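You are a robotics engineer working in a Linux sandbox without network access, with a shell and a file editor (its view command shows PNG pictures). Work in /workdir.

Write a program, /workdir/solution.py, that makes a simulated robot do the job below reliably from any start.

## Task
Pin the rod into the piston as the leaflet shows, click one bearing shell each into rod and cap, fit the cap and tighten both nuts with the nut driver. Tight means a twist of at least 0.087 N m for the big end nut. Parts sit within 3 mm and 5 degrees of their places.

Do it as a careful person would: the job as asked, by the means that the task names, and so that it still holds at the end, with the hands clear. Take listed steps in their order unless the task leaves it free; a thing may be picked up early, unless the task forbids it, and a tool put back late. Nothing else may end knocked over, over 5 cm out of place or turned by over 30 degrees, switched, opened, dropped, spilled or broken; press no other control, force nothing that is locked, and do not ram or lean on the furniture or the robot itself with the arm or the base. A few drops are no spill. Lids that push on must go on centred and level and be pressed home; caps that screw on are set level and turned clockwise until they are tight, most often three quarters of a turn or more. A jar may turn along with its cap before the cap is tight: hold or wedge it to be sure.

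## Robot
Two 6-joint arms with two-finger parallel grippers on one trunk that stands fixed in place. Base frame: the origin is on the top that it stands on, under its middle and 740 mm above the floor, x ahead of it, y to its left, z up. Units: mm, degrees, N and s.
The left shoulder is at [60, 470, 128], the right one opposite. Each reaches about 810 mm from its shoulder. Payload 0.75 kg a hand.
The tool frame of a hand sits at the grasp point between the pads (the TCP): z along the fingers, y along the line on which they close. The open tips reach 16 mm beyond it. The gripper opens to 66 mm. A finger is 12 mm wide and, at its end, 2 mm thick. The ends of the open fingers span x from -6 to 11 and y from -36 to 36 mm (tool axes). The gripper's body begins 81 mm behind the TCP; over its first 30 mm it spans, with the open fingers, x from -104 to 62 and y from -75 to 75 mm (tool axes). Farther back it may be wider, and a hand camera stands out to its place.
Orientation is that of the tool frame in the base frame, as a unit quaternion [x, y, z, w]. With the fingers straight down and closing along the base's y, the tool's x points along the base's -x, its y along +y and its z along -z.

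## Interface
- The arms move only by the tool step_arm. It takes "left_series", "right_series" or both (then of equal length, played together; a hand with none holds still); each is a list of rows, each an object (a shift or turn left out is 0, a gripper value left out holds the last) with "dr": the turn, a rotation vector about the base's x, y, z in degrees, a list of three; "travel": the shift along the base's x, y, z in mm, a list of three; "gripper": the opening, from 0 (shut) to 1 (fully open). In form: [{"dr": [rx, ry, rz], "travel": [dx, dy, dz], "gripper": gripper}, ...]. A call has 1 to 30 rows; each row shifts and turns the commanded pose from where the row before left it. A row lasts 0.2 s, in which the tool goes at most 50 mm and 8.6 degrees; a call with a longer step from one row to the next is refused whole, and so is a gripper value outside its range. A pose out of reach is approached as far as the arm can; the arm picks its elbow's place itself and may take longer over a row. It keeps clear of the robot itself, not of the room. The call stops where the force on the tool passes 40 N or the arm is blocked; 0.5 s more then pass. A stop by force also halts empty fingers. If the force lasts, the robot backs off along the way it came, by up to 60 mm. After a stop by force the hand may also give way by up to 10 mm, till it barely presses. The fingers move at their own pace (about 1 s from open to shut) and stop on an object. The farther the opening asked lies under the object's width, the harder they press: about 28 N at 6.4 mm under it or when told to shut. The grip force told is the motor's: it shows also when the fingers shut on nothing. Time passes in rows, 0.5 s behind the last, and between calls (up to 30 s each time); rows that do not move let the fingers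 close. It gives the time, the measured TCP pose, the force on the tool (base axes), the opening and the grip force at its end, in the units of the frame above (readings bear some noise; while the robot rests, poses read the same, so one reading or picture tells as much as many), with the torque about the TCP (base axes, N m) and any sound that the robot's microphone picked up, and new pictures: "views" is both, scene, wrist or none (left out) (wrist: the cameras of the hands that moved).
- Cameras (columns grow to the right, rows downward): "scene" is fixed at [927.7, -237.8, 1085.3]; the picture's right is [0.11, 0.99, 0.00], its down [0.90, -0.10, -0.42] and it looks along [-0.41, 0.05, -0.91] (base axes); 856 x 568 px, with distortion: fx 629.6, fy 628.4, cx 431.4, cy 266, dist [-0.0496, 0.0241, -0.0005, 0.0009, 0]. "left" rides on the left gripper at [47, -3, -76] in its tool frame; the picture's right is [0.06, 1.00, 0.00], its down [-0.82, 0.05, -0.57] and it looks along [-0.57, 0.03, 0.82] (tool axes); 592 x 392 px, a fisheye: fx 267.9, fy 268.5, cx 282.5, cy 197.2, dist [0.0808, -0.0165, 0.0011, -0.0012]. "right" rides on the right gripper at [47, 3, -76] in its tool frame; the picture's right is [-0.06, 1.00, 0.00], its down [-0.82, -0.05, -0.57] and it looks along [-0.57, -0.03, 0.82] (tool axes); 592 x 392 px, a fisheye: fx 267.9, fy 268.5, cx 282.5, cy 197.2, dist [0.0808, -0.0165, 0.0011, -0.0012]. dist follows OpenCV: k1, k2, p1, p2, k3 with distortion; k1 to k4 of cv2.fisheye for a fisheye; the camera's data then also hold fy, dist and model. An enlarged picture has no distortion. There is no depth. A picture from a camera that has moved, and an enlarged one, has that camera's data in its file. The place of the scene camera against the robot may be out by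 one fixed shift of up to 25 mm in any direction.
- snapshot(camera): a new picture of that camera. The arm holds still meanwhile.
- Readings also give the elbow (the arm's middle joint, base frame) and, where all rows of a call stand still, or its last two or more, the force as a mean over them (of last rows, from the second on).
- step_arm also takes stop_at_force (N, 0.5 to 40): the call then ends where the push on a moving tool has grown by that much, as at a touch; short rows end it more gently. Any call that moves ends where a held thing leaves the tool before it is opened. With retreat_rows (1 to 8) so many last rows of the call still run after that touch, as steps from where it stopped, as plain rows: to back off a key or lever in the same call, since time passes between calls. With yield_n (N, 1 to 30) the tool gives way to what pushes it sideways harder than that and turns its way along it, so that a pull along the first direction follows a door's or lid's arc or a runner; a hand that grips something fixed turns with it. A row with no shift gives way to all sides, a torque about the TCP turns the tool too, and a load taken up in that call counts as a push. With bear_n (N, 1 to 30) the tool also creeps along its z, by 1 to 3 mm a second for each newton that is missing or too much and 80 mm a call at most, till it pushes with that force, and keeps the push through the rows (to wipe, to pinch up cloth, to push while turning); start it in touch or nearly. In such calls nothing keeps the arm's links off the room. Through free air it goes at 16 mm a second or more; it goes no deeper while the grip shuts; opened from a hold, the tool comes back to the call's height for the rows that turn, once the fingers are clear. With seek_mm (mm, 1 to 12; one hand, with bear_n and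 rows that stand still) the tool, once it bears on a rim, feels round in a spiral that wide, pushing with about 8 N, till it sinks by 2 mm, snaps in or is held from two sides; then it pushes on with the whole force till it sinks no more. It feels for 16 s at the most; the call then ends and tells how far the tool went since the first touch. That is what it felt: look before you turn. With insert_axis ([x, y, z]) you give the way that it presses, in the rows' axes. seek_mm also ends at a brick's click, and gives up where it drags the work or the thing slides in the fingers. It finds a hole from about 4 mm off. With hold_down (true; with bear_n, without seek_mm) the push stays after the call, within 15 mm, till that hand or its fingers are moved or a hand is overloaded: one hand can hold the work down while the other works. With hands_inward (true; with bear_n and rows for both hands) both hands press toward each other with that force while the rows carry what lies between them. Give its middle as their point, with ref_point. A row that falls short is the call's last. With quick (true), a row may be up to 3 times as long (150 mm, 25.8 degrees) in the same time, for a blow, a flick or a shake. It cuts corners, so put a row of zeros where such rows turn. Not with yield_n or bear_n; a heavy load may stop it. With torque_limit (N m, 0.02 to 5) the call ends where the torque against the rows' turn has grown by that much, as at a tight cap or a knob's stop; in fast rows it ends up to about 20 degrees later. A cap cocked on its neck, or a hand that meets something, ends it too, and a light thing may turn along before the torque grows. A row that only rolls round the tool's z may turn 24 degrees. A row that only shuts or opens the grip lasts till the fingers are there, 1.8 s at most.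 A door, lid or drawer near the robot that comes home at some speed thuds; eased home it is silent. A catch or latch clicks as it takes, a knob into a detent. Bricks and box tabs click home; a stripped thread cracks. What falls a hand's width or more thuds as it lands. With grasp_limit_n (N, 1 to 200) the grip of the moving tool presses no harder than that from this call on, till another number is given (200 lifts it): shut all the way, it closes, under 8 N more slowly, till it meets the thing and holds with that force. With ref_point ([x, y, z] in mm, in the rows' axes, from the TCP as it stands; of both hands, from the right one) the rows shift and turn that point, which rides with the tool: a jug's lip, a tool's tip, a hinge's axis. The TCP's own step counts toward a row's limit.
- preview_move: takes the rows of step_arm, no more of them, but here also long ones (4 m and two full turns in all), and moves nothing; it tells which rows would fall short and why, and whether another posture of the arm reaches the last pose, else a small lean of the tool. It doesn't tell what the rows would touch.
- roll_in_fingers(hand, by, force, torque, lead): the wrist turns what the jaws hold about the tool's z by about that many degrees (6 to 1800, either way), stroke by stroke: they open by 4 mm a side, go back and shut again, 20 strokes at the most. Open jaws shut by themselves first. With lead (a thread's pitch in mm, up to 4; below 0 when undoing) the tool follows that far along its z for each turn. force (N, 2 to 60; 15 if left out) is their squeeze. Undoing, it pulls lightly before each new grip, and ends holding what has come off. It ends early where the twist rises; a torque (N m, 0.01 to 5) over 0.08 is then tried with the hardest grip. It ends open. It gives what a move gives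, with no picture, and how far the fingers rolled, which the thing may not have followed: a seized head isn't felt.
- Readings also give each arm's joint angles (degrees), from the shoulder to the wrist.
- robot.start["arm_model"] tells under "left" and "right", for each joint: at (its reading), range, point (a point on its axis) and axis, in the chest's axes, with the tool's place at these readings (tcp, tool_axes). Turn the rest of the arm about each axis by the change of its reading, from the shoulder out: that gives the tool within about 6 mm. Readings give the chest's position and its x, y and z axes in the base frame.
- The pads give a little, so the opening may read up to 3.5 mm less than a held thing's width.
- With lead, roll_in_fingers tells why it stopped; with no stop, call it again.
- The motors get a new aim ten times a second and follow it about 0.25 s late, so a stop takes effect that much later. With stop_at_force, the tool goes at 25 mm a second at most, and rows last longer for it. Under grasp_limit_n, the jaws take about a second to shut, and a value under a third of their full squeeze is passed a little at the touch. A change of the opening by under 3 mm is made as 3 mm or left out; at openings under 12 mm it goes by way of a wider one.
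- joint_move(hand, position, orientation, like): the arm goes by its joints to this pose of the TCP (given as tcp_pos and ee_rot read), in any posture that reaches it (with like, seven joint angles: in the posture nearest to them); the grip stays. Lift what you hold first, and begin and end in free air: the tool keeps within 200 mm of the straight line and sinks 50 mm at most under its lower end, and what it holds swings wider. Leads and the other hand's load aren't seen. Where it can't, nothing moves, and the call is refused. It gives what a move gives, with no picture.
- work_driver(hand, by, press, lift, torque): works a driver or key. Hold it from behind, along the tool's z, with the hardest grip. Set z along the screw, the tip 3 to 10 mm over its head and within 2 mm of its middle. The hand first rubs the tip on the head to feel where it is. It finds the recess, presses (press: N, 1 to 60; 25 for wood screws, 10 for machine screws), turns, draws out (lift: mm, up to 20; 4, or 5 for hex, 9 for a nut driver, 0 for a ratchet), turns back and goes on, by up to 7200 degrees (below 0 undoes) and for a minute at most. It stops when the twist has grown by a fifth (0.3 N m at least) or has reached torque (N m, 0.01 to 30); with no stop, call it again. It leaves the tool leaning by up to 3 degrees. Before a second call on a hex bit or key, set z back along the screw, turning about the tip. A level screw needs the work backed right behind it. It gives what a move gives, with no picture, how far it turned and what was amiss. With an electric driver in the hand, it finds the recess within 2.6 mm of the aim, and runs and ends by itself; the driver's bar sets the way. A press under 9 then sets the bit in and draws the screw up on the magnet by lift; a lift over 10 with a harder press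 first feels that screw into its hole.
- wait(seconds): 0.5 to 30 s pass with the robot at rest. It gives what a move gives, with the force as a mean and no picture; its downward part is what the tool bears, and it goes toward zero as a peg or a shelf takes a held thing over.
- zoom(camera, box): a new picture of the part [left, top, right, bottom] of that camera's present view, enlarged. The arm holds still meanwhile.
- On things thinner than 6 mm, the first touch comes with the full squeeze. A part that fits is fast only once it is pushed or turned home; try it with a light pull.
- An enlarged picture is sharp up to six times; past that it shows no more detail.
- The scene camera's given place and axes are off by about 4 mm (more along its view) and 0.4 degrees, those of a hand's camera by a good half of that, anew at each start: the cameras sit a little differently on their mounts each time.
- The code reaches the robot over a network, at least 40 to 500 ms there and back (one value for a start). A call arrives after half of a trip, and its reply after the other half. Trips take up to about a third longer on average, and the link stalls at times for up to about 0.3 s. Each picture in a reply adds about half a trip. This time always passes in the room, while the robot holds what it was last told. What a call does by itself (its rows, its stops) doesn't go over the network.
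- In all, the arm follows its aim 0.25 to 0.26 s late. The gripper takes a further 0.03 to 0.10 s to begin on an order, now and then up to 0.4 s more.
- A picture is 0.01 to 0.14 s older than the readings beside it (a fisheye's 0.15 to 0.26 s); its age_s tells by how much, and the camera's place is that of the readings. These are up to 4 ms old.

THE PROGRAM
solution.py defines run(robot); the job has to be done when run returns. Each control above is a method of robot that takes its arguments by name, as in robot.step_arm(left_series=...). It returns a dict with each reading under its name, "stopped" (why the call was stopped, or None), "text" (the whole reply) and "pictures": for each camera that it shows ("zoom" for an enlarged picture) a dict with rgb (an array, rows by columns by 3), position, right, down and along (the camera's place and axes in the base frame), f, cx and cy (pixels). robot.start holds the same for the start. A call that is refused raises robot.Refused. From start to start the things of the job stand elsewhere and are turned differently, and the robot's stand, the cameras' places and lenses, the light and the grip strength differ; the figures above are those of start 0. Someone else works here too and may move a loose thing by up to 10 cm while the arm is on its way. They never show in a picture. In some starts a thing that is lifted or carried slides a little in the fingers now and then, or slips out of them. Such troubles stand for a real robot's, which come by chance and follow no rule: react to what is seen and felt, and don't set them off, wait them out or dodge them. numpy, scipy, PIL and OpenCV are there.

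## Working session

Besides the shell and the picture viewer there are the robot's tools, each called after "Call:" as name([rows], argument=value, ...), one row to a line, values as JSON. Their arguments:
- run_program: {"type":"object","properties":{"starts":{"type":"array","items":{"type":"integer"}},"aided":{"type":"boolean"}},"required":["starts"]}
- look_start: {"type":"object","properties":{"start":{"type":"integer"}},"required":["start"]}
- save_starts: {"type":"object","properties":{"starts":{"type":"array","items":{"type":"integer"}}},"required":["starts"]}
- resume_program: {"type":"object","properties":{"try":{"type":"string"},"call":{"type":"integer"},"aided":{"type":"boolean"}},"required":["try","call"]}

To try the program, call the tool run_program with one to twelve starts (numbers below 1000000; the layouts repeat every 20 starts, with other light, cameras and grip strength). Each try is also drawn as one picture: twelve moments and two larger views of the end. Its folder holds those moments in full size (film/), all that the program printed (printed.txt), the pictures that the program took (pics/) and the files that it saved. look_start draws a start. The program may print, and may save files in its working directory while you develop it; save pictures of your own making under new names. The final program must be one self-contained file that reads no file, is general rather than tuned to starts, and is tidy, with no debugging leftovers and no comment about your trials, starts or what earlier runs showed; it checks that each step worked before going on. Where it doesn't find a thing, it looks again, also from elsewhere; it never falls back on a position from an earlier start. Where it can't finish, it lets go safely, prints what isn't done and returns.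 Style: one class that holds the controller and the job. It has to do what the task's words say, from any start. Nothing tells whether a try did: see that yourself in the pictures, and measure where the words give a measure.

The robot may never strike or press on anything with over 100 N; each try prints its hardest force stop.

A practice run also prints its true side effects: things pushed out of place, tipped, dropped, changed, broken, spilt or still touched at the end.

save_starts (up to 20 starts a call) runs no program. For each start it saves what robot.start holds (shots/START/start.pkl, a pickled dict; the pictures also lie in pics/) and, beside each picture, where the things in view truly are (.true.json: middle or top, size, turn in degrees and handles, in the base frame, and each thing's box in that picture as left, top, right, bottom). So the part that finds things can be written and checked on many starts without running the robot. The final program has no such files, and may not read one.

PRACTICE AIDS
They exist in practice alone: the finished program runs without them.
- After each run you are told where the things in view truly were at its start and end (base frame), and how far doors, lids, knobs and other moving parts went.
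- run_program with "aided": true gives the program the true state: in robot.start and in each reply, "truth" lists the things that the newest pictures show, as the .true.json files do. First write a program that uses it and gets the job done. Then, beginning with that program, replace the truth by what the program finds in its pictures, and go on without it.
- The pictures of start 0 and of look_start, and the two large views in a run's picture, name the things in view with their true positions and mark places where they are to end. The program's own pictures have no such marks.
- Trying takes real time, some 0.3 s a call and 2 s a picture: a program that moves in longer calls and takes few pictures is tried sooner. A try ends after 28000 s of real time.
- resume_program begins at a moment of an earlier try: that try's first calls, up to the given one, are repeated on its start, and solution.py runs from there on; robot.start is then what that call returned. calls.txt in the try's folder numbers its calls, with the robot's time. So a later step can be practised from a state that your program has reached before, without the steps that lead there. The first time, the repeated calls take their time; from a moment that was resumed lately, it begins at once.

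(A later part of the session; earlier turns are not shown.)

```bash
cd /workdir; cat src/c_fit.py src/d_arm.py
```

```text
# ---------------------------------------------------------------- fitting things to pictures
# Things form a tree: each has a pose in the frame of its parent (None is the world) and a shape. A view
# is a picture with the name of what carries its camera and the camera's pose on that.

def lineage(things, name):
    return [] if name is None else [name] + lineage(things, things[name].parent)


def world_pose(things, name):
    return functools.reduce(np.matmul, [things[n].pose for n in lineage(things, name)[::-1]], np.eye(4))


def spread(shift, turn):
    """A covariance from the doubts in mm and in degrees, each one number or three."""
    return np.diag(np.r_[np.broadcast_to(shift, 3), np.broadcast_to(turn, 3)].astype(float) ** 2)


def carried(T):
    """The matrix that turns a small twist in a frame into the same move, told in the frame T of it."""
    R = T[:3, :3].T
    out = np.kron(np.eye(2), R)
    out[:3, 3:] = R @ np.cross(np.eye(3), T[:3, 3]).T * np.pi / 180
    return out


def edge_rows(views, things, free, used, spacing):
    """For each view, the model edges that it should show and how they move with the free things."""
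    names = [name for name in things if things[name].shape is not None]
    places = {name: world_pose(things, name) for name in things}
    out = []
    for view in views:
        camera = places[view.carrier] @ view.mount
        bodies = [(things[n].shape if n in used else blind(things[n].shape), places[n]) for n in names]
        rows = []
        for name, index in zip(names, visible_edges(view.picture, camera, bodies, spacing)):
            if not len(index):
                continue
            shape, L = things[name].shape, inv(camera) @ places[name]
            pixels, normals = edge_pixels(view.picture, L, shape, index)
            local, points = apply(L, shape.points[index]), apply(places[name], shape.points[index])
            slope = np.stack([((project(view.picture, local + 0.01 * e) - pixels) * normals).sum(1) * 100
                              for e in camera[:3, :3]], 1)
            J = [np.zeros((len(index), 0))]
            for mover in free:
                sign = (mover in lineage(things, name)) - (mover in lineage(things, view.carrier))
                R, arm = places[mover][:3, :3], points - places[mover][:3, 3]
                J += [sign * slope @ R, sign * np.cross(arm, slope) @ R * np.pi / 180]
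            rows.append((pixels, normals, np.concatenate(J, 1), np.full(len(index), name, object)))
        if rows:
            out.append((view.picture, *map(np.concatenate, zip(*rows))))
    return out


def edge_evidence(rows, reach):
    """The edges found near the model's: offsets, how good each is, the Jacobian and the owners."""
    found = [edge_candidates(picture, pixels, normals, reach, 3 + reach // 8) for picture, pixels, normals, _, _ in rows]
    offsets, strength = map(np.concatenate, zip(*found))
    quality = np.minimum(strength / 3.5, 1) ** 2 * (strength / np.maximum(strength.max(1, keepdims=True), 1e-6)) ** 0.3
    return offsets, quality, np.concatenate([r[3] for r in rows]), np.concatenate([r[4] for r in rows])


def settle_on_edges(offsets, quality, J, starts, widths, pull, stiffness):
    """Robust fits from several starts at once, against a prior at pull: moves, scores and precisions."""
    x, every = starts, np.arange(len(J))
    outer = (J[:, :, None] * J[:, None, :]).reshape(len(J), -1)
    offsets, quality = offsets.astype(np.float32), quality.astype(np.float32)
    for share in (0.5, 0.3, 0.2, 0.12, 0.07, 0.03, 0, 0):
        scale = np.maximum(share * widths, 1.1).astype(np.float32)
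        miss = (offsets - (x @ J.T).astype(np.float32)[:, :, None]) / scale[:, None]
        weight = quality / (1 + miss * miss) ** 2
        chosen = weight.argmax(2)
        weight = weight.max(2)
        trust = weight / (3 * scale ** 2)
        precision = (trust @ outer).reshape(len(x), J.shape[1], -1) + stiffness
        x = np.linalg.solve(precision, ((trust * offsets[every, chosen]) @ J + stiffness @ pull)[..., None])[..., 0]
    return x, weight.sum(1) / 2 - ((x - pull) @ stiffness * (x - pull)).sum(1) / 2, precision


def fit(views, things, free, prior, used, seed=0, tries=40):
    """Fits the free things to the pictures' edges; prior is the covariance of their twists, each in its own frame.

    Only the edges of the used things count, and a seed above 0 begins at a random place. Returns the poses, their
    twists and covariance, a score and, for each used thing, the share and the number of edge points that met an edge.
    """
    stiffness, doubt, dice = np.linalg.inv(prior), prior, np.random.default_rng(seed)
    expected = {name: things[name].pose for name in free}
    things = {name: Record(**vars(thing)) for name, thing in things.items()}
    result = Record(covariance=prior, score=0.0, match={})
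    if seed:
        doubt = prior / 2
        for name, twist in zip(free, dice.multivariate_normal(np.zeros(len(prior)), prior).reshape(-1, 2, 3)):
            things[name].pose = things[name].pose @ pose(*twist)
    for _ in range(5):
        rows = edge_rows(views, things, free, used, 4.0)
        if not rows:
            break
        J = np.concatenate([r[3] for r in rows])
        widths = np.sqrt((J @ doubt * J).sum(1))
        reach = int(np.clip(2.5 * np.percentile(widths, 80), 4, 48))
        offsets, quality, J, owners = edge_evidence(rows, reach)
        pull = np.concatenate([twist_of(inv(things[name].pose) @ expected[name]) for name in free])
        starts = dice.multivariate_normal(np.zeros(len(pull)), doubt, tries if reach > 5 else 1, check_valid="ignore")
        starts[0] = 0
        moves, scores, precisions = settle_on_edges(offsets, quality, J, starts, widths, pull, stiffness)
        best = scores.argmax()
        for k, name in enumerate(free):
            things[name].pose = things[name].pose @ pose(*moves[best, 6 * k:6 * k + 6].reshape(2, 3))
        met = ((np.abs(offsets - (J @ moves[best])[:, None]) < 1.3) & (quality > 0.25)).any(1)
        result = Record(covariance=np.linalg.inv(precisions[best]), score=float(scores[best]),
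                        match={name: (float(met[owners == name].mean()), int(met[owners == name].sum()))
                               for name in set(owners)})
        if reach <= 6 and np.percentile(np.abs(J @ moves[best]), 90) < 1.5:
            break
        doubt = 0.05 * doubt + 0.05 * np.outer(moves[best], moves[best]) + result.covariance
    result.poses = {name: things[name].pose for name in free}
    result.twists = np.concatenate([twist_of(inv(expected[name]) @ things[name].pose) for name in free])
    return result


def edge_maps(picture, tolerance):
    """For eight directions, how clearly an edge with that normal passes near each pixel."""
    tones = edge_image(picture)
    gx, gy = (cv2.Sobel(tones, cv2.CV_32F, *order) / 8 for order in ((1, 0), (0, 1)))
    xx, xy, yy = (cv2.GaussianBlur(p.mean(2), (0, 0), 1) for p in (gx * gx, gx * gy, gy * gy))
    maps = []
    for angle in np.arange(8) * np.pi / 8:
        c, s = np.float32([np.cos(angle), np.sin(angle)])
        power = np.maximum(c * c * xx + 2 * c * s * xy + s * s * yy, 0)
        edge = np.minimum(np.sqrt(power) / 6, 1) * (power / (xx + yy + 0.5)) ** 5
        edge = cv2.GaussianBlur(cv2.dilate(edge, np.ones((2 * tolerance + 1,) * 2)), (0, 0), 0.6 * tolerance + 0.3)
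        edge = edge - 0.7 * cv2.blur(edge, (12 * tolerance + 13,) * 2)
        edge[[0, -1]], edge[:, [0, -1]] = 0, 0
        maps.append(edge)
    return np.array(maps)


def search_plane(picture, camera, shape, base, xs, ys, yaws, tolerance, count, covers=(), points=200):
    """The best few places for a shape that stands at pose(x, y, yaw) @ base, in a picture without distortion."""
    maps = edge_maps(picture, tolerance)
    height, width = maps.shape[1:]
    K = np.array([[picture["f"], 0, picture["cx"]], [0, picture.get("fy", picture["f"]), picture["cy"]], [0, 0, 1]])
    grid = np.stack(np.meshgrid(xs, ys, [0]), -1).reshape(-1, 3).astype(float)
    middle = grid.mean(0)
    offsets = ((grid - middle) @ camera[:3, :3] @ K.T).astype(np.float32)
    everywhere = dict(picture, rgb=np.zeros((9999, 9999, 0)), cx=5000, cy=5000)
    scores = []
    for yaw in yaws:
        T = pose(middle, (0, 0, yaw)) @ base
        index = visible_edges(everywhere, camera, [(shape, T), *covers], 2.0 * tolerance)[0]
        index = index[::len(index) // points + 1]
        normals = edge_pixels(picture, inv(camera) @ T, shape, index)[1]
        bins = np.round(np.arctan2(normals[:, 1], normals[:, 0]) * 8 / np.pi).astype(int) % 8
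        u, v, w = (apply(inv(camera) @ T, shape.points[index]) @ K.T).astype(np.float32).T[:, :, None] + offsets.T[:, None]
        w = np.maximum(w, 1)
        column, row = (u / w + 0.5).clip(0, width - 1).astype(int), (v / w + 0.5).clip(0, height - 1).astype(int)
        scores.append(maps[bins[:, None], row, column].sum(0) / max(len(index), 1))
    scores = np.array(scores).reshape(len(yaws), len(ys), len(xs))
    peaks = np.argwhere(scores == maximum_filter(scores, 5))
    peaks = peaks[np.argsort(-scores[tuple(peaks.T)])[:count]]
    return [(pose((xs[i], ys[j], 0), (0, 0, yaws[k])) @ base, float(scores[k, j, i])) for k, j, i in peaks]


def brass_spots(picture, camera, height):
    """The places at this height where something small and brass coloured shows, the clearest first."""
    red, green, blue = np.log(picture["rgb"].astype(np.float32) + 10).transpose(2, 0, 1)
    brass = green - blue - 2 * np.maximum(red - green - 0.38, 0) - np.maximum(green - red, 0)
    grid = np.stack(np.meshgrid(np.arange(-300, 230, 1.5), np.arange(-460, 460, 1.5), [height]), -1)[:, :, 0]
    local = apply(inv(camera), grid)
    pixels = project(picture, local).reshape(*grid.shape[:2], 2).astype(np.float32)
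    pixels[unit(local)[..., 2] < 0.5] = -9
    flat = cv2.remap(brass, pixels, None, cv2.INTER_LINEAR, borderMode=cv2.BORDER_REPLICATE)
    flat = cv2.GaussianBlur(flat, (0, 0), 1.5)
    score = flat - cv2.morphologyEx(flat, cv2.MORPH_OPEN, cv2.getStructuringElement(cv2.MORPH_ELLIPSE, (17, 17)))
    score = np.minimum(score, flat - np.median(flat[90:520, 90:280]))
    score[((pixels < 2) | (pixels > np.array(picture["rgb"].shape[1::-1]) - 3)).any(2)] = 0
    peaks = (score == maximum_filter(score, 11)) & (score > 0.12)
    return sorted(zip(score[peaks], grid[peaks]), key=lambda spot: -spot[0])


def straightened(picture):
    """The scene picture without its lens distortion."""
    K = np.array([[picture["f"], 0, picture["cx"]], [0, picture.get("fy", picture["f"]), picture["cy"]], [0, 0, 1]])
    flat = {key: value for key, value in picture.items() if key not in ("dist", "model", "tones")}
    return dict(flat, rgb=cv2.undistort(np.ascontiguousarray(picture["rgb"]), K, np.array(picture.get("dist", np.zeros(5)))))


# ---------------------------------------------------------------- the arms
# A posture is six joint angles in degrees, told as for the right arm. Functions of postures take any number of them.

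SIDES = ("left", "right")
OTHER = {"left": "right", "right": "left"}
SHOULDERS = {"left": np.array([60.0, 470, 128]), "right": np.array([60.0, -470, 128])}
ELBOW, FOREARM, HAND_LENGTH = np.array([60.0, 0, 300]), 300.0, 199.7
JOINT_RANGE = np.array([(-150, 150), (-95, 64), (33, 165), (-168, 168), (12, 112), (-168, 168)], float)
JOINT_SIGNS = {"left": np.array([-1, 1, 1, -1, 1, -1]), "right": np.ones(6)}
LEVERS = np.array([9, 9, 7, 3, 4, 2.0])
COMPLIANCE = np.array([0.55, 0.2, 0.18, 0.73, 0.39, 2.6])
ARM_BOXES = [np.array([(-20, 20, -20, 20, 60, 280), (-25, 90, -35, 35, 270, 335)], float),
             np.array([(-25, 25, -25, 25, 0, 170), (-32, 32, -32, 32, 170, 320)], float)]
ROOM_BOXES = np.array([(-70, 70, -70, 70, 0, 900), (-300, 480, -1100, -640, 0, 320)], float)
FOOT_BOXES = np.array([(-100, 100, -100, 100, -128, -90), (-55, 55, -55, 55, -90, 45)], float)


def spin(axis, angles):
    """Poses that are turned about axis 0, 1 or 2, one for each angle."""
    c, s = np.cos(np.radians(angles)), np.sin(np.radians(angles))
    i, j = (axis + 1) % 3, (axis + 2) % 3
    out = np.zeros(np.shape(c) + (4, 4)) + np.eye(4)
    out[..., i, i], out[..., i, j], out[..., j, i], out[..., j, j] = c, -s, s, c
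    return out


def links(side, posture):
    """The poses of upper arm, forearm and tool in the base frame."""
    q = np.asarray(posture, float).T
    upper = pose(SHOULDERS[side]) @ spin(2, q[0]) @ spin(1, q[1])
    fore = upper @ pose(ELBOW) @ spin(1, q[2])
    return upper, fore, fore @ pose(FOREARM * Z) @ spin(2, q[3]) @ spin(1, q[4]) @ spin(2, q[5]) @ pose(HAND_LENGTH * Z)


def tool_pose(side, posture):
    return links(side, posture)[2]


def jacobian(side, posture):
    """The tool's twist, in its own axes, for a degree of each joint."""
    back = inv(tool_pose(side, posture))
    return np.array([twist_of(back @ T) * 100 for T in tool_pose(side, posture + 0.01 * np.eye(6))]).T


def posture_for(side, T):
    """The posture that gives the tool this pose in the base frame, with a straight elbow where it is too far."""
    x, y, z = (T[..., :3, 3] - HAND_LENGTH * T[..., :3, 2] - SHOULDERS[side]).T
    upper, offset = norm(ELBOW), np.degrees(np.arctan2(ELBOW[0], ELBOW[2]))
    bend = np.arccos(np.clip((x * x + y * y + z * z - upper ** 2 - FOREARM ** 2) / (2 * upper * FOREARM), -1, 1))
    lean = np.arctan2(np.hypot(x, y), z) - np.arctan2(FOREARM * np.sin(bend), upper + FOREARM * np.cos(bend))
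    heading, lean, bend = np.degrees([np.arctan2(y, x), lean, bend])
    W = spin(1, -lean - bend) @ spin(2, -heading) @ T
    wrist = np.degrees([np.arctan2(W[..., 1, 2], W[..., 0, 2]), np.arccos(W[..., 2, 2].clip(-1, 1)),
                        np.arctan2(W[..., 2, 1], -W[..., 2, 0])])
    return np.array([heading, lean - offset, bend + offset, *wrist]).T


def joint_room(posture):
    """How many degrees the nearest joint is from the end of its range."""
    return np.minimum(posture - JOINT_RANGE[:, 0], JOINT_RANGE[:, 1] - posture).min(-1)


def sag(posture):
    """How far the joints hang beyond their command under the arm's weight."""
    upper, fore, tool = (T[..., :3, :3] for T in links("right", posture))
    hand, across = tool @ [-0.1, 0, 1], upper[..., 1]
    axes = Z, across, across, fore[..., 2], unit(np.cross(fore[..., 2], tool[..., 2])), tool[..., 2]
    loads = (hand, upper @ [0.21, 0, 0.83] + 0.56 * fore[..., 2] + 0.13 * hand, 0.44 * fore[..., 2] + 0.09 * hand,
             0.43 * hand, 0.23 * hand, 1.7 * hand)
    return np.stack([np.cross(load, axis)[..., 2] for axis, load in zip(axes, loads)], -1)


def slack(posture, moves):
    """How far the command has to lead each joint to get it through its friction, on moves of this size."""
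    full = [0.15, 0.28, 0.48, 0.19, 0.23, 0.18] + np.abs(sag(posture)) * [0, 0.5, 0, 0.2, 0, 0]
    return full - [-0.02, 0.12, 0.16, 0.16, 0.15, 0.1] * np.exp(-np.abs(moves) / [0.15, 0.2, 0.3, 0.3, 0.3, 0.3])


def give(side, posture, force, point=PAD):
    """How far the joints give under a force, told in the tool's axes, on a point of the tool."""
    return COMPLIANCE * (jacobian(side, posture).T @ np.r_[force * 0.0573, np.cross(point, force) / 1000])


def read_pose(reply, side):
    return pose(reply[side + "_tcp_pos"], Rotation.from_quat(reply[side + "_ee_rot"]).as_rotvec(degrees=True))


def read_posture(reply, side):
    """The joint readings, made finer by the reading of the tool's pose."""
    q = np.delete(np.array(reply[side + "_joint angles"], float), 2) * JOINT_SIGNS[side]
    weights = 1 / np.array([0.1, 0.1, 0.1, 0.04, 0.04, 0.04])
    miss = twist_of(inv(tool_pose(side, q)) @ read_pose(reply, side))
    return q + np.linalg.lstsq(np.r_[jacobian(side, q) * weights[:, None], np.eye(6) / 0.04],
                               np.r_[miss * weights, np.zeros(6)], rcond=None)[0]


# ---------------------------------------------------------------- keeping clear

def box_points(boxes, step):
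    """Points all over the faces of boxes."""
    out = []
    for box in boxes:
        grid = np.stack(np.meshgrid(*[np.linspace(a, b, int((b - a) / step) + 2) for a, b in box.reshape(3, 2)]), -1)
        grid = grid.reshape(-1, 3)
        out.append(grid[np.isclose(np.repeat(grid, 2, 1), box).any(1)])
    return np.concatenate(out)


def bundled(points, pads, size=16):
    """A body of points, each with a padding, sorted into small bundles that can be passed over when far."""
    groups = [np.arange(len(points))]
    while max(map(len, groups)) > size:
        group = groups.pop(int(np.argmax([len(g) for g in groups])))
        groups += np.array_split(group[np.argsort(points[group, np.ptp(points[group], axis=0).argmax()])], 2)
    index = np.array([np.resize(g, size) for g in groups])
    points, pads = points[index].astype(np.float32), np.broadcast_to(pads, len(points))[index].astype(np.float32)
    centres = points.mean(1)
    return Record(points=points, pads=pads, centres=centres,
                  radii=(np.linalg.norm(points - centres[:, None], axis=2) + pads).max(1))


@functools.cache
def hand_body(gap):
    """The hand, padded the more the farther from the fingertips."""
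    heights = np.r_[16.1, 13:-10:-3, -12:-77:-6]
    sections = np.array(FINGER_SECTIONS)[::-1]
    sections = np.array([heights] + [np.interp(heights, sections[:, 0], sections[:, k]) for k in range(1, 5)]).T
    points = [box_points([np.array([x0, x1, gap / 2 + y0, gap / 2 + y1, z, z])], 4 if z > -12 else 9)
              for z, x0, x1, y0, y1 in sections]
    points = np.unique(np.concatenate(points), axis=0)
    points = np.r_[points, points * [1, -1, 1], box_points(PALM_BOXES, 16)]
    return bundled(points, 0.045 * (PAD[2] - points[:, 2]))


ARM_BODIES = [bundled(box_points(boxes, 22), 8.0) for boxes in ARM_BOXES]


def obstacles(placed):
    """(pose, boxes) pairs as the ways into each box's own frame and its half sizes."""
    boxes = [(T, box.reshape(3, 2)) for T, some in placed for box in np.asarray(some, float).reshape(-1, 6)]
    return Record(back=np.array([inv(T @ pose(box.mean(1))) for T, box in boxes], np.float32)[:, :3],
                  half=np.array([np.ptp(box, axis=1) / 2 for _, box in boxes], np.float32))


def box_distance(points, half):
    beyond = np.abs(points) - half
    outside = np.maximum(beyond, 0)
    inside = np.minimum(np.maximum(np.maximum(beyond[..., 0], beyond[..., 1]), beyond[..., 2]), 0)
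    return np.sqrt(np.einsum("...i,...i", outside, outside)) + inside


def clearance(poses, body, boxes, far):
    """How near a body comes to the boxes at each of its poses, up to the distance far."""
    local = boxes.back @ poses.reshape(-1, 1, 4, 4).astype(np.float32)
    out = np.full(len(local), float(far))
    middle = body.centres.mean(0)
    size = (np.linalg.norm(body.centres - middle, axis=1) + body.radii).max()
    n, b = np.nonzero(box_distance(local[..., :3] @ middle + local[..., 3], boxes.half) < size + far)
    R, shift, half = local[n, b, :, :3].transpose(0, 2, 1), local[n, b, None, :, 3], boxes.half[b, None]
    k, c = np.nonzero(box_distance(body.centres @ R + shift, half) < body.radii + far)
    np.minimum.at(out, n[k], (box_distance(body.points[c] @ R[k] + shift[k], half[k]) - body.pads[c]).min(1))
    return out


OWN_FOREARM = obstacles([(np.eye(4), (-25, 25, -25, 25, 0, 215))])


def arm_clearance(side, postures, base, boxes, far):
    """How near the links of an arm on this base come to the boxes, or its hand to them."""
    upper, fore, tool = links(side, np.atleast_2d(postures))
    return np.min([clearance(base @ upper, ARM_BODIES[0], boxes, far), clearance(base @ fore, ARM_BODIES[1], boxes, far),
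                   clearance(np.linalg.solve(fore, tool), hand_body(66), OWN_FOREARM, max(far - 20, 0)) + 20], 0)


def between(a, b, step):
    """Postures from a to b, without a, about step mm apart."""
    return np.linspace(a, b, int(norm((b - a) * LEVERS) / step) + 2)[1:]


def plan_path(start, goal, room, margin):
    """Postures between which the arm can go straight and keep the margin (less near ends that have less), or None."""
    ends = np.array([start, goal])
    have = room(ends) - 0.5
    dice = np.random.default_rng(0)

    def free_part(a, b):
        way = between(a, b, 14)
        away = np.linalg.norm((way[:, None] - ends) * LEVERS, axis=2)
        good = room(way) >= np.minimum(margin, (have + 0.15 * np.maximum(away - 25, 0)).min(1))
        return way if good.all() else way[:good.argmin()]

    def free(a, b):
        way = free_part(a, b)
        return len(way) and np.allclose(way[-1], b)

    def grow(tree, aim):
        near = min(tree, key=lambda path: norm((path[-1] - aim) * LEVERS))
        way = free_part(near[-1], aim)
        arrived = len(way) and np.allclose(way[-1], aim)
        if len(way) > 2 or arrived:
            tree.append(near + [way[-1 if arrived else -2]])
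        return arrived

    trees = [[start]], [[goal]]
    path = [start, goal] if free(start, goal) else None
    for count in range(400 * (path is None)):
        tree, other = trees[count % 2], trees[1 - count % 2]
        aim = start + (goal - start) * dice.random() + dice.normal(size=6) * (40 + count) / np.sqrt(LEVERS * 3)
        aim = (aim - [0, 15, 0, 0, 0, 0]).clip(*JOINT_RANGE.T)
        grow(tree, aim)
        if len(tree) > 1 and grow(other, tree[-1][-1]):
            path = trees[0][-1] + trees[1][-1][-2::-1]
            break
    for _ in range(30 * (path is not None and len(path) > 2)):
        i, j = np.sort(dice.choice(len(path) - 1, 2, replace=False))
        a, b = (path[k] + (path[k + 1] - path[k]) * share
                for k, share in zip((i, j), dice.uniform(-0.3, 1.3, 2).clip(0, 1)))
        if free(a, b):
            path = path[:i + 1] + [a, b] + path[j + 1:]
    return path
```

```bash
cd /workdir; sed -n 1,380p src/e_job.py
```

```text
# ---------------------------------------------------------------- the job

NUTS = ("nut 1", "nut 2")
PARTS = ("piston", "rod", "pin", "cap", "shell 1", "shell 2", "driver", *NUTS)
HOME_DOUBTS = {"piston": spread((0.3, 0.3, 0.1), (0.1, 0.1, 1)), "rod": spread((0.7, 0.7, 0.2), (0.4, 0.4, 1.5)),
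               "pin": spread((1.5, 0.2, 0.2), (0.01, 0.2, 0.2)), "cap": spread((0.8, 0.8, 0.2), (1, 0.3, 1.5)),
               "shell 1": spread((0.8, 0.3, 0.3), (6, 1, 1)), "shell 2": spread((0.8, 0.3, 0.3), (6, 1, 1)),
               "driver": spread((0.5, 0.5, 0.1), (0.7, 0.7, 5))}
ARM_DOUBTS = {"base": spread((15, 15, 3), (0.4, 0.4, 1)), "joints": spread((1, 0.6, 0.6), (3.5, 2.2, 3.5)),
              "rest": spread(0.4, (0.17, 0.17, 0.3)), "camera": spread(2.2, 0.2)}
PARKING = {"left": np.array([-25.0, -20, 90, 0, 100, 0]), "right": np.array([25.0, -20, 90, 0, 100, 0])}
LEAST_MOVES = np.array([0.12, 0.15, 0.25, 0.45, 0.3, 0.45])
MOVE_NOISE = spread(0.45, 0.13)
FRICTION_DOUBT = np.diag([0.01, 0.04, 0.04, 0.04, 0.04, 0.04, 0.03, 0.05, 0.06, 0.04, 0.04, 0.04]) ** 2
TWIST_GRIP = 8  # N; on the six-sided handle this carries well over the twist that makes a nut tight
HALVES, SIXTHS = spin(2, [0, 180]), spin(2, range(0, 360, 60))
FINGERTIPS = np.array([PAD + [0, 8, 0], PAD - [0, 8, 0], PAD - 15 * Z])


class Unfinished(Exception):
    """A step could not be done."""


def hand_poses(point, tilt, heading, roll=0, depth=5):
    """Poses of the tool whose pads have the point so deep between them, for each tilt from straight down."""
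    out = spin(2, heading) @ spin(1, 180 - np.asarray(tilt, float)) @ spin(2, roll) @ pose(depth * Z - PAD)
    out[..., :3, 3] += point
    return out


def grips(width, gap, points, tilts, headings, depth=3, turns=(np.eye(4),), mirror=False, avoid=None, rolls=(0, 180),
          force=200):
    """Ways to hold a thing, in its own frame: how wide it is there, how far to open and the poses of the tool.

    Those that come near the boxes to avoid cost more.
    """
    poses = np.array([hand_poses(*choice, depth) for choice in itertools.product(points, tilts, headings, rolls)])
    if mirror:
        poses = np.r_[poses, np.diag([1, -1, 1, 1]) @ poses @ np.diag([1, -1, 1, 1])]
    poses = (np.array(turns)[:, None] @ poses).reshape(-1, 4, 4)
    room = np.full(len(poses), 2) if avoid is None else clearance(poses, hand_body(gap), obstacles([(np.eye(4), avoid)]), 2)
    return Record(width=width, gap=gap, depth=depth, force=force, poses=poses, costs=short_of(room, 2, 0.6))


def only(grip, poses, costs):
    """The same kind of grip at just these poses."""
    return Record(**dict(vars(grip), poses=poses, costs=costs))


def handling(name, boxes):
    """How a part is handled: the grips that can put it in its place, and the relay grips that get it into one of those.

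    A part with an upright pose is stood on the board in between; the others pass from hand to hand, leaning so far.
    """
    lean, upright = 180, None
    if name == "piston":
        final = relays = [grips(4.2, 13, [(-16.8, -28.3, 63.6)], (44, 46, 48, 50), [-29], turns=HALVES, mirror=True)]
        upright = pose(-BOARD_TOP * Z)
    elif name == "rod":
        final = [grips(21.5, 30, [(0, 0, z) for z in (-56, -63, -70)], range(45, 86, 5), (0, 180), avoid=boxes)]
        relays, lean = [grips(20, 32, [(0, 0, -33)], range(0, 61, 5), (90, -90), depth=4, avoid=boxes)], 10
    elif name == "pin":
        final = [grips(18, 25, [(23.5, 0, 0)], range(20, 56, 5), [180], 4, spin(0, range(0, 360, 30)))]
        relays, lean = [grips(18, 25, [(x, 0, 0) for x in (0, 2, 4)], range(5, 36, 5), [0], 4, spin(0, range(-10, 26, 5)))], 90
    elif name == "cap":
        final = relays = [grips(20, 30, [(0, -28.5, -12)], range(0, 141, 5), [90], turns=HALVES, avoid=boxes)]
    elif name == "driver":
        final = [grips(30.5, 44, [(0, 0, 52), (0, 0, 58)], (55, 60, 65), [0], 9, spin(2, range(0, 360, 30)), rolls=[0], force=14)]
        relays, lean = [grips(30.5, 44, [(0, 0, 54), (0, 0, 84)], range(50, 81, 10), [0], 9, SIXTHS, force=14)], 40
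    elif name in NUTS:
        final = [grips(10, 18, [(0, 0, 7)], (44, 46, 48), [90], 2, SIXTHS, rolls=[0])]
        relays, upright = [grips(10, 18, [(0, 0, 7)], range(0, 46, 5), [90], 2, SIXTHS)], np.eye(4)
    else:
        final = [grips(20.4, 30, [(0, -21.1, 0.2)], range(0, 76, 5), [90], turns=HALVES),
                 grips(47, 53, [(x, 0, 0.5) for x in (-4, -8)], range(10, 61, 5), [0], turns=HALVES)]
        relays, lean = final[:1], 60
    return Record(final=final, relays=relays, lean=lean, upright=upright)


def pokes(point, way, tilts, headings):
    """Ways to press on a point of a thing with the shut fingertips, whose foremost corner then lies there."""
    out = grips(0, 0, [(0, 0, 0)], tilts, headings, -0.7)
    corners = out.poses[:, :3, 0] * 4.9
    out.poses[:, :3, 3] += point - corners * np.sign(corners @ way)[:, None]
    return out


def clash(first, first_poses, second, second_poses):
    """How much each pair of grips on one thing gets in each other's way, also while one hand comes or goes."""
    boxes, cost = obstacles([(np.eye(4), hand_boxes(first.gap))]), 0
    for leaving, coming, want in ((0, 0, 6), (0, 40, 10), (35, 0, 10)):
        relative = np.linalg.inv(backed(first_poses, leaving))[:, None] @ backed(second_poses, coming)
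        cost += short_of(clearance(relative, hand_body(second.gap), boxes, want), want, want / 4)
    return cost.reshape(len(first_poses), -1)


def between_pads(held, scale=1.0):
    """The doubt about a thing that the fingers hold at this pose."""
    C = carried(inv(pose(PAD - 4 * Z)) @ held)
    return C @ spread((0.7, 0.2, 0.7), (1.2, 2.5, 0.8)) @ C.T * scale ** 2


def backed(T, distance):
    """The pose of a tool that has backed away along its fingers."""
    return T @ pose(-distance * Z)


def screwed(angle):
    """The move of a nut that is turned clockwise by so many degrees."""
    return pose(-angle / 360 * PITCH * Z, -angle * Z)


def eased(count):
    """About so many shares of a way, up to 1, that start and end gently."""
    share = np.linspace(0, 1, int(count) + 2)[1:]
    return share - 0.12 * np.sin(2 * np.pi * share)


def short_of(have, want, scale):
    return (np.maximum(want - have, 0) / scale) ** 2


class PistonJob:
    """Drives the two arms and builds the piston and rod."""

    def __init__(self, robot):
        self.robot = robot
        self.lenses = robot.start["pictures"]
        self.models = {"board": board_model(), "leaflet": leaflet_model(), "piston": piston_model(), "rod": rod_model(),
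                       "pin": pin_model(), "cap": cap_model(), "shell 1": shell_model(), "shell 2": shell_model(),
                       "driver": driver_model(), "nut 1": nut_model(), "nut 2": nut_model()}
        self.handling = {name: handling(name, self.models[name].boxes) for name in PARTS}
        self.things = {name: Record(pose=pose(place), parent=None, shape=self.models[name].shape)
                       for name, place in {"board": (0, 0, 0), **HOMES}.items()}
        self.lost, self.clicks = set(), 0
        doubts = {**dict.fromkeys((*PARTS, "scene camera"), spread(1, 1)), **HOME_DOUBTS,
                  **{f"{side} {key}": doubt for side in SIDES for key, doubt in ARM_DOUBTS.items()}}
        self.slots = {name: slice(6 * k, 6 * k + 6) for k, name in enumerate(doubts)}
        self.doubt = block_diag(*doubts.values())
        self.arms = {}
        for side in SIDES:
            posture = read_posture(robot.start, side)
            self.arms[side] = Record(posture=posture, command=tool_pose(side, posture - sag(posture)), base=np.eye(4),
                                     offsets=np.zeros(6), rest=np.zeros(6), bias=np.zeros(6), play=np.zeros(6),
                                     friction_doubt=FRICTION_DOUBT, grip=None)
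            self.things[side] = Record(pose=np.eye(4), parent=None, shape=None)
            self.things[side + " camera"] = Record(pose=CAMERA_MOUNTS[side], parent=side, shape=None)
        self.take_in(robot.start)

    # ------------------------------------------------------------ what is known, and how well

    def take_in(self, reply):
        """Notes the readings of a reply, and whether the fingers still hold what they took."""
        self.looked = False
        self.clicks += "snap" in (reply.get("heard") or "")
        for side, arm in self.arms.items():
            self.note_posture(side, read_posture(reply, side))
            arm.gap = reply[side + "_finger_gap"]
            self.things[side].shape = hand_shape(round(arm.gap))
        for side, arm in self.arms.items():
            name = self.load(side)
            if name and arm.gap < 0.45 * arm.grip.width:
                self.put(name, self.where(name), spread(1, 1))
                self.miss_thing(name, "slipped out of the fingers")
        return reply

    def miss_thing(self, name, how):
        self.lost.add(name)
        raise Unfinished(f"the {name} {how}")

    def note_posture(self, side, posture):
        """What the arm's model leaves unexplained is forgotten as the arm moves on."""
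        arm = self.arms[side]
        kept = np.exp(-norm((posture - arm.posture) * LEVERS) / 200)
        self.forget(side + " rest", kept, ARM_DOUBTS["rest"])
        arm.posture, arm.rest = posture, arm.rest * kept
        kept = kept ** 0.25
        arm.bias, arm.play = arm.bias * kept, arm.play * kept
        arm.friction_doubt = kept ** 2 * arm.friction_doubt + (1 - kept ** 2) * FRICTION_DOUBT
        self.things[side].pose = self.true_pose(side, posture)

    def forget(self, name, kept, doubt):
        slot = self.slots[name]
        self.doubt[slot] *= kept
        self.doubt[:, slot] *= kept
        self.doubt[slot, slot] += (1 - kept ** 2) * doubt

    def true_pose(self, side, posture):
        arm = self.arms[side]
        return arm.base @ tool_pose(side, posture + arm.offsets) @ pose(*arm.rest.reshape(2, 3))

    def posture(self, side, T):
        """The readings at which the tool truly has this pose."""
        arm = self.arms[side]
        return posture_for(side, inv(arm.base) @ T @ inv(pose(*arm.rest.reshape(2, 3)))) - arm.offsets

    def where(self, name):
        return world_pose(self.things, name)

    def holder(self, name):
        """The hand that carries a thing, or None."""
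        return next((side for side in SIDES if side in lineage(self.things, name)), None)

    def load(self, side):
        """The part that a hand's fingers hold, or None."""
        return next((name for name in PARTS if name in self.things and self.things[name].parent == side), None)

    def offset(self, name, T):
        """The shift and the turn by which a thing is off a pose, in that pose's axes."""
        return twist_of(inv(T) @ self.where(name)).reshape(2, 3)

    def root(self, name):
        """The part that a thing is built onto, or the thing itself."""
        return [link for link in lineage(self.things, name) if link not in SIDES][-1]

    def twist_rows(self, name):
        """How the twist of a thing or a tool depends on all that is in doubt."""
        rows = np.zeros((6, len(self.doubt)))
        if name in SIDES:
            posture = self.arms[name].posture + self.arms[name].offsets
            rows[:, self.slots[name + " base"]] = carried(tool_pose(name, posture))
            rows[:, self.slots[name + " joints"]] = jacobian(name, posture)
            name += " rest"
        rows[:, self.slots[name]] = np.eye(6)
        return rows

    def learn(self, result):
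        """Takes in what a fit found out about its free things."""
        rows = np.concatenate([self.twist_rows(name) for name in result.poses])
        prior = rows @ self.doubt @ rows.T
        gain = np.linalg.solve(prior, rows @ self.doubt).T
        self.doubt = self.doubt - gain @ (prior - result.covariance) @ gain.T
        self.doubt = (self.doubt + self.doubt.T) / 2
        step = {name: (gain @ result.twists)[slot] for name, slot in self.slots.items()}
        for name in set(step) & set(self.things):
            self.things[name].pose = self.things[name].pose @ pose(*step[name].reshape(2, 3))
        for side, arm in self.arms.items():
            arm.base = arm.base @ pose(*step[side + " base"].reshape(2, 3))
            arm.offsets, arm.rest = arm.offsets + step[side + " joints"], arm.rest + step[side + " rest"]
            self.things[side].pose = self.true_pose(side, arm.posture)

    def put(self, name, T, doubt, parent=None):
        """Notes that a thing has this pose on its parent, or in the world."""
        self.things[name] = Record(pose=T, parent=parent, shape=self.models[name].shape if name in self.models else None)
        slot = self.slots[name]
        self.doubt[slot], self.doubt[:, slot] = 0, 0
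        self.doubt[slot, slot] = doubt

    def unsettle(self, name, doubt):
        """Notes that a thing may have shifted."""
        self.doubt[self.slots[name], self.slots[name]] += doubt

    def jolt(self, shift, turn):
        """Notes that the board may have slid, which moves both arms and the scene camera in its frame."""
        rows = np.zeros((len(self.doubt), 6))
        rows[self.slots["scene camera"]] = carried(self.where("scene camera"))
        for side, arm in self.arms.items():
            rows[self.slots[side + " base"]] = carried(arm.base)
        self.doubt += rows @ spread((shift, shift, 0), (0, 0, turn)) @ rows.T

    def rattle(self, name, place, doubt, kept):
        """Notes that a thing may have shifted within its play round a place, or that place turned by half a turn."""
        T = self.things[name].pose
        place = place @ spin(2, 180 * (T[:3, 0] @ place[:3, 0] < 0))
        self.things[name].pose = place @ pose(*kept * twist_of(inv(place) @ T).reshape(2, 3))
        self.forget(name, kept, doubt)

    # ------------------------------------------------------------ looking

    def find_board(self, view):
        """Searches the whole scene picture for the board."""
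        camera, before = camera_pose(view.picture), self.things.get("scene camera")
        things = {name: self.things[name] for name in ("board", *HOMES) if name == "board" or not before}
        found = []
        for board, _ in search_plane(view.picture, camera, things["board"].shape, np.eye(4), np.arange(280, 700, 10),
                                     np.arange(-240, 241, 10), np.arange(-75, 76, 3), 3, 4):
            things["scene camera"] = Record(pose=inv(board) @ camera, parent=None, shape=None)
            C = carried(things["scene camera"].pose)
            found.append(fit([view], things, ["scene camera"], C @ spread(12, (0.4, 0.4, 2)) @ C.T + spread(1, 0.3), set(things)))
        best = max(found, key=lambda result: result.score)
        if best.match["board"][0] < 0.4:
            raise Unfinished("the parts board is not to be seen")
        slide = flattened(best.poses["scene camera"] @ inv(before.pose if before else camera))
        for side, arm in self.arms.items():
            arm.base = slide @ arm.base
            self.things[side].pose = self.true_pose(side, arm.posture)
        if before:
            before.pose = slide @ before.pose
        else:
            self.put("scene camera", best.poses["scene camera"], 4 * best.covariance)

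    def follow_board(self):
        """Learns from the scene camera how far the board has slid."""
        view = self.view("scene")
        self.jolt(5, 1)
        result = self.match([view], (), ("board",), 3)
        if result.share < 0.55:
            self.find_board(view)
            result = self.match([view], (), ("board",), 3)
        self.learn(result)
        self.recognise([self.view("scene", box_points(np.array([(-90, 90, -170, 170, 0, 160)]), 999))], (), least=0.5)

    def find_leaflet(self, view):
        """Finds the leaflet, which stands where the elbows pass."""
        things = {name: self.things[name] for name in ("board", "scene camera")}
        found, C, shape = [], carried(LEAFLET_LEAN), self.models["leaflet"].shape
        for T, _ in search_plane(view.picture, self.where("scene camera"), shape, LEAFLET_LEAN, np.arange(-500, -180, 8),
                                 np.arange(-300, 301, 8), np.arange(-40, 41, 2), 2, 6):
            things["leaflet"] = Record(pose=T, parent=None, shape=shape)
            found.append(fit([view], things, ["leaflet"], C @ spread((6, 6, 0.5), (0.1, 0.1, 1.5)) @ C.T, {"leaflet"}))
        T = max(found, key=lambda result: result.score).poses["leaflet"]
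        self.things["leaflet"] = Record(pose=inv(self.where("scene camera")) @ T, parent="scene camera", shape=shape)

    def nut_spots(self, view, known):
        """The places where a view shows brass, the clearest first, but not that of the known nuts."""
        camera = self.where(view.carrier)
        spots = [(score, place) for ground in (BOARD_TOP, 0) for score, place in brass_spots(view.picture, camera, ground + 5)
                 if score > 0.3 and ground_at(place) == ground]
        taken, places = [self.where(name)[:3, 3] for name in known], []
        for _, place in sorted(spots, key=lambda spot: -spot[0]):
            if all(norm(np.cross(unit(place - camera[:3, 3]), other - place)) > 22 for other in taken + places):
                places.append(place - 5 * Z)
        return places

    def spot_nuts(self, view):
        """Notes roughly where the nuts lie that are not known yet."""
        missing = [name for name in NUTS if name not in self.things]
        for name, place in zip(missing, missing and self.nut_spots(view, set(NUTS) - set(missing))):
            self.put(name, pose(place), spread((3, 3, 0.1), (0.1, 0.1, 15)))

    def find_mount(self, side, picture):
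        """Learns from the hand's own fingers where its camera sits."""
        camera = side + " camera"
        things = {side: Record(pose=np.eye(4), parent=None, shape=finger_lines(self.arms[side].gap)),
                  camera: self.things[camera]}
        slot = self.slots[camera]
        result = fit([Record(picture=picture, carrier=camera, mount=np.eye(4))], things, [camera],
                     self.doubt[slot, slot], {side}, tries=100)
        if result.match[side][0] > 0.7:
            self.learn(result)
            self.unsettle(camera, spread(0.12, 0.02))

    def view(self, camera, points=None):
        """A new picture of a camera, enlarged on these points of the world."""
        lens = self.lenses[camera]
        if points is None:
            picture = self.robot.snapshot(camera=camera)["pictures"][camera]
            picture = straightened(picture) if camera == "scene" else picture
        else:
            size = np.array(lens["rgb"].shape[1::-1])
            pixels = project(lens, apply(inv(self.where(camera + " camera")), points)).clip(0, size)
            half = np.maximum(np.ptp(pixels, axis=0).max() / 2 + 6, size / 12 if camera == "scene" else 55)
            half = np.minimum(half, size / 2 if camera == "scene" else 170)
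            middle = ((pixels.min(0) + pixels.max(0)) / 2).clip(half, size - half)
            box = np.r_[middle - half, middle + half].round().astype(int).tolist()
            picture = self.robot.zoom(camera=camera, box=box)["pictures"]["zoom"]
        return Record(picture=picture, carrier=camera + " camera", mount=np.eye(4))

    def corners(self, name):
        return apply(self.where(name), box_points(self.models[name].boxes, 999))

    def match(self, views, names, marks, seeds):
        """Fits the named things, and the cameras to the marks; the share tells how well the worst of them shows."""
        seen = [*names, *(view.carrier for view in views)]
        free = list(dict.fromkeys(link for name in seen for link in lineage(self.things, name)))
        rows = np.concatenate([self.twist_rows(name) for name in free])
        prior, best = rows @ self.doubt @ rows.T, None
        for seed in range(seeds):
            result = fit(views, self.things, free, prior, {*names, *marks}, seed)
            best = result if best is None or result.score > best.score else best
            met = np.array([best.match.get(name, (0, 0)) for name in names or marks])
            best.share = met[:, 0].min() if names else met[:, 1].sum() / max(sum(met[:, 1] / met[:, 0].clip(0.01)), 1)
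            if best.share > 0.75:
                break
        return best

    def recognise(self, views, names, marks=("board",), least=0.6):
        """Learns from the views if the named things all show as they should; returns those that do not."""
```

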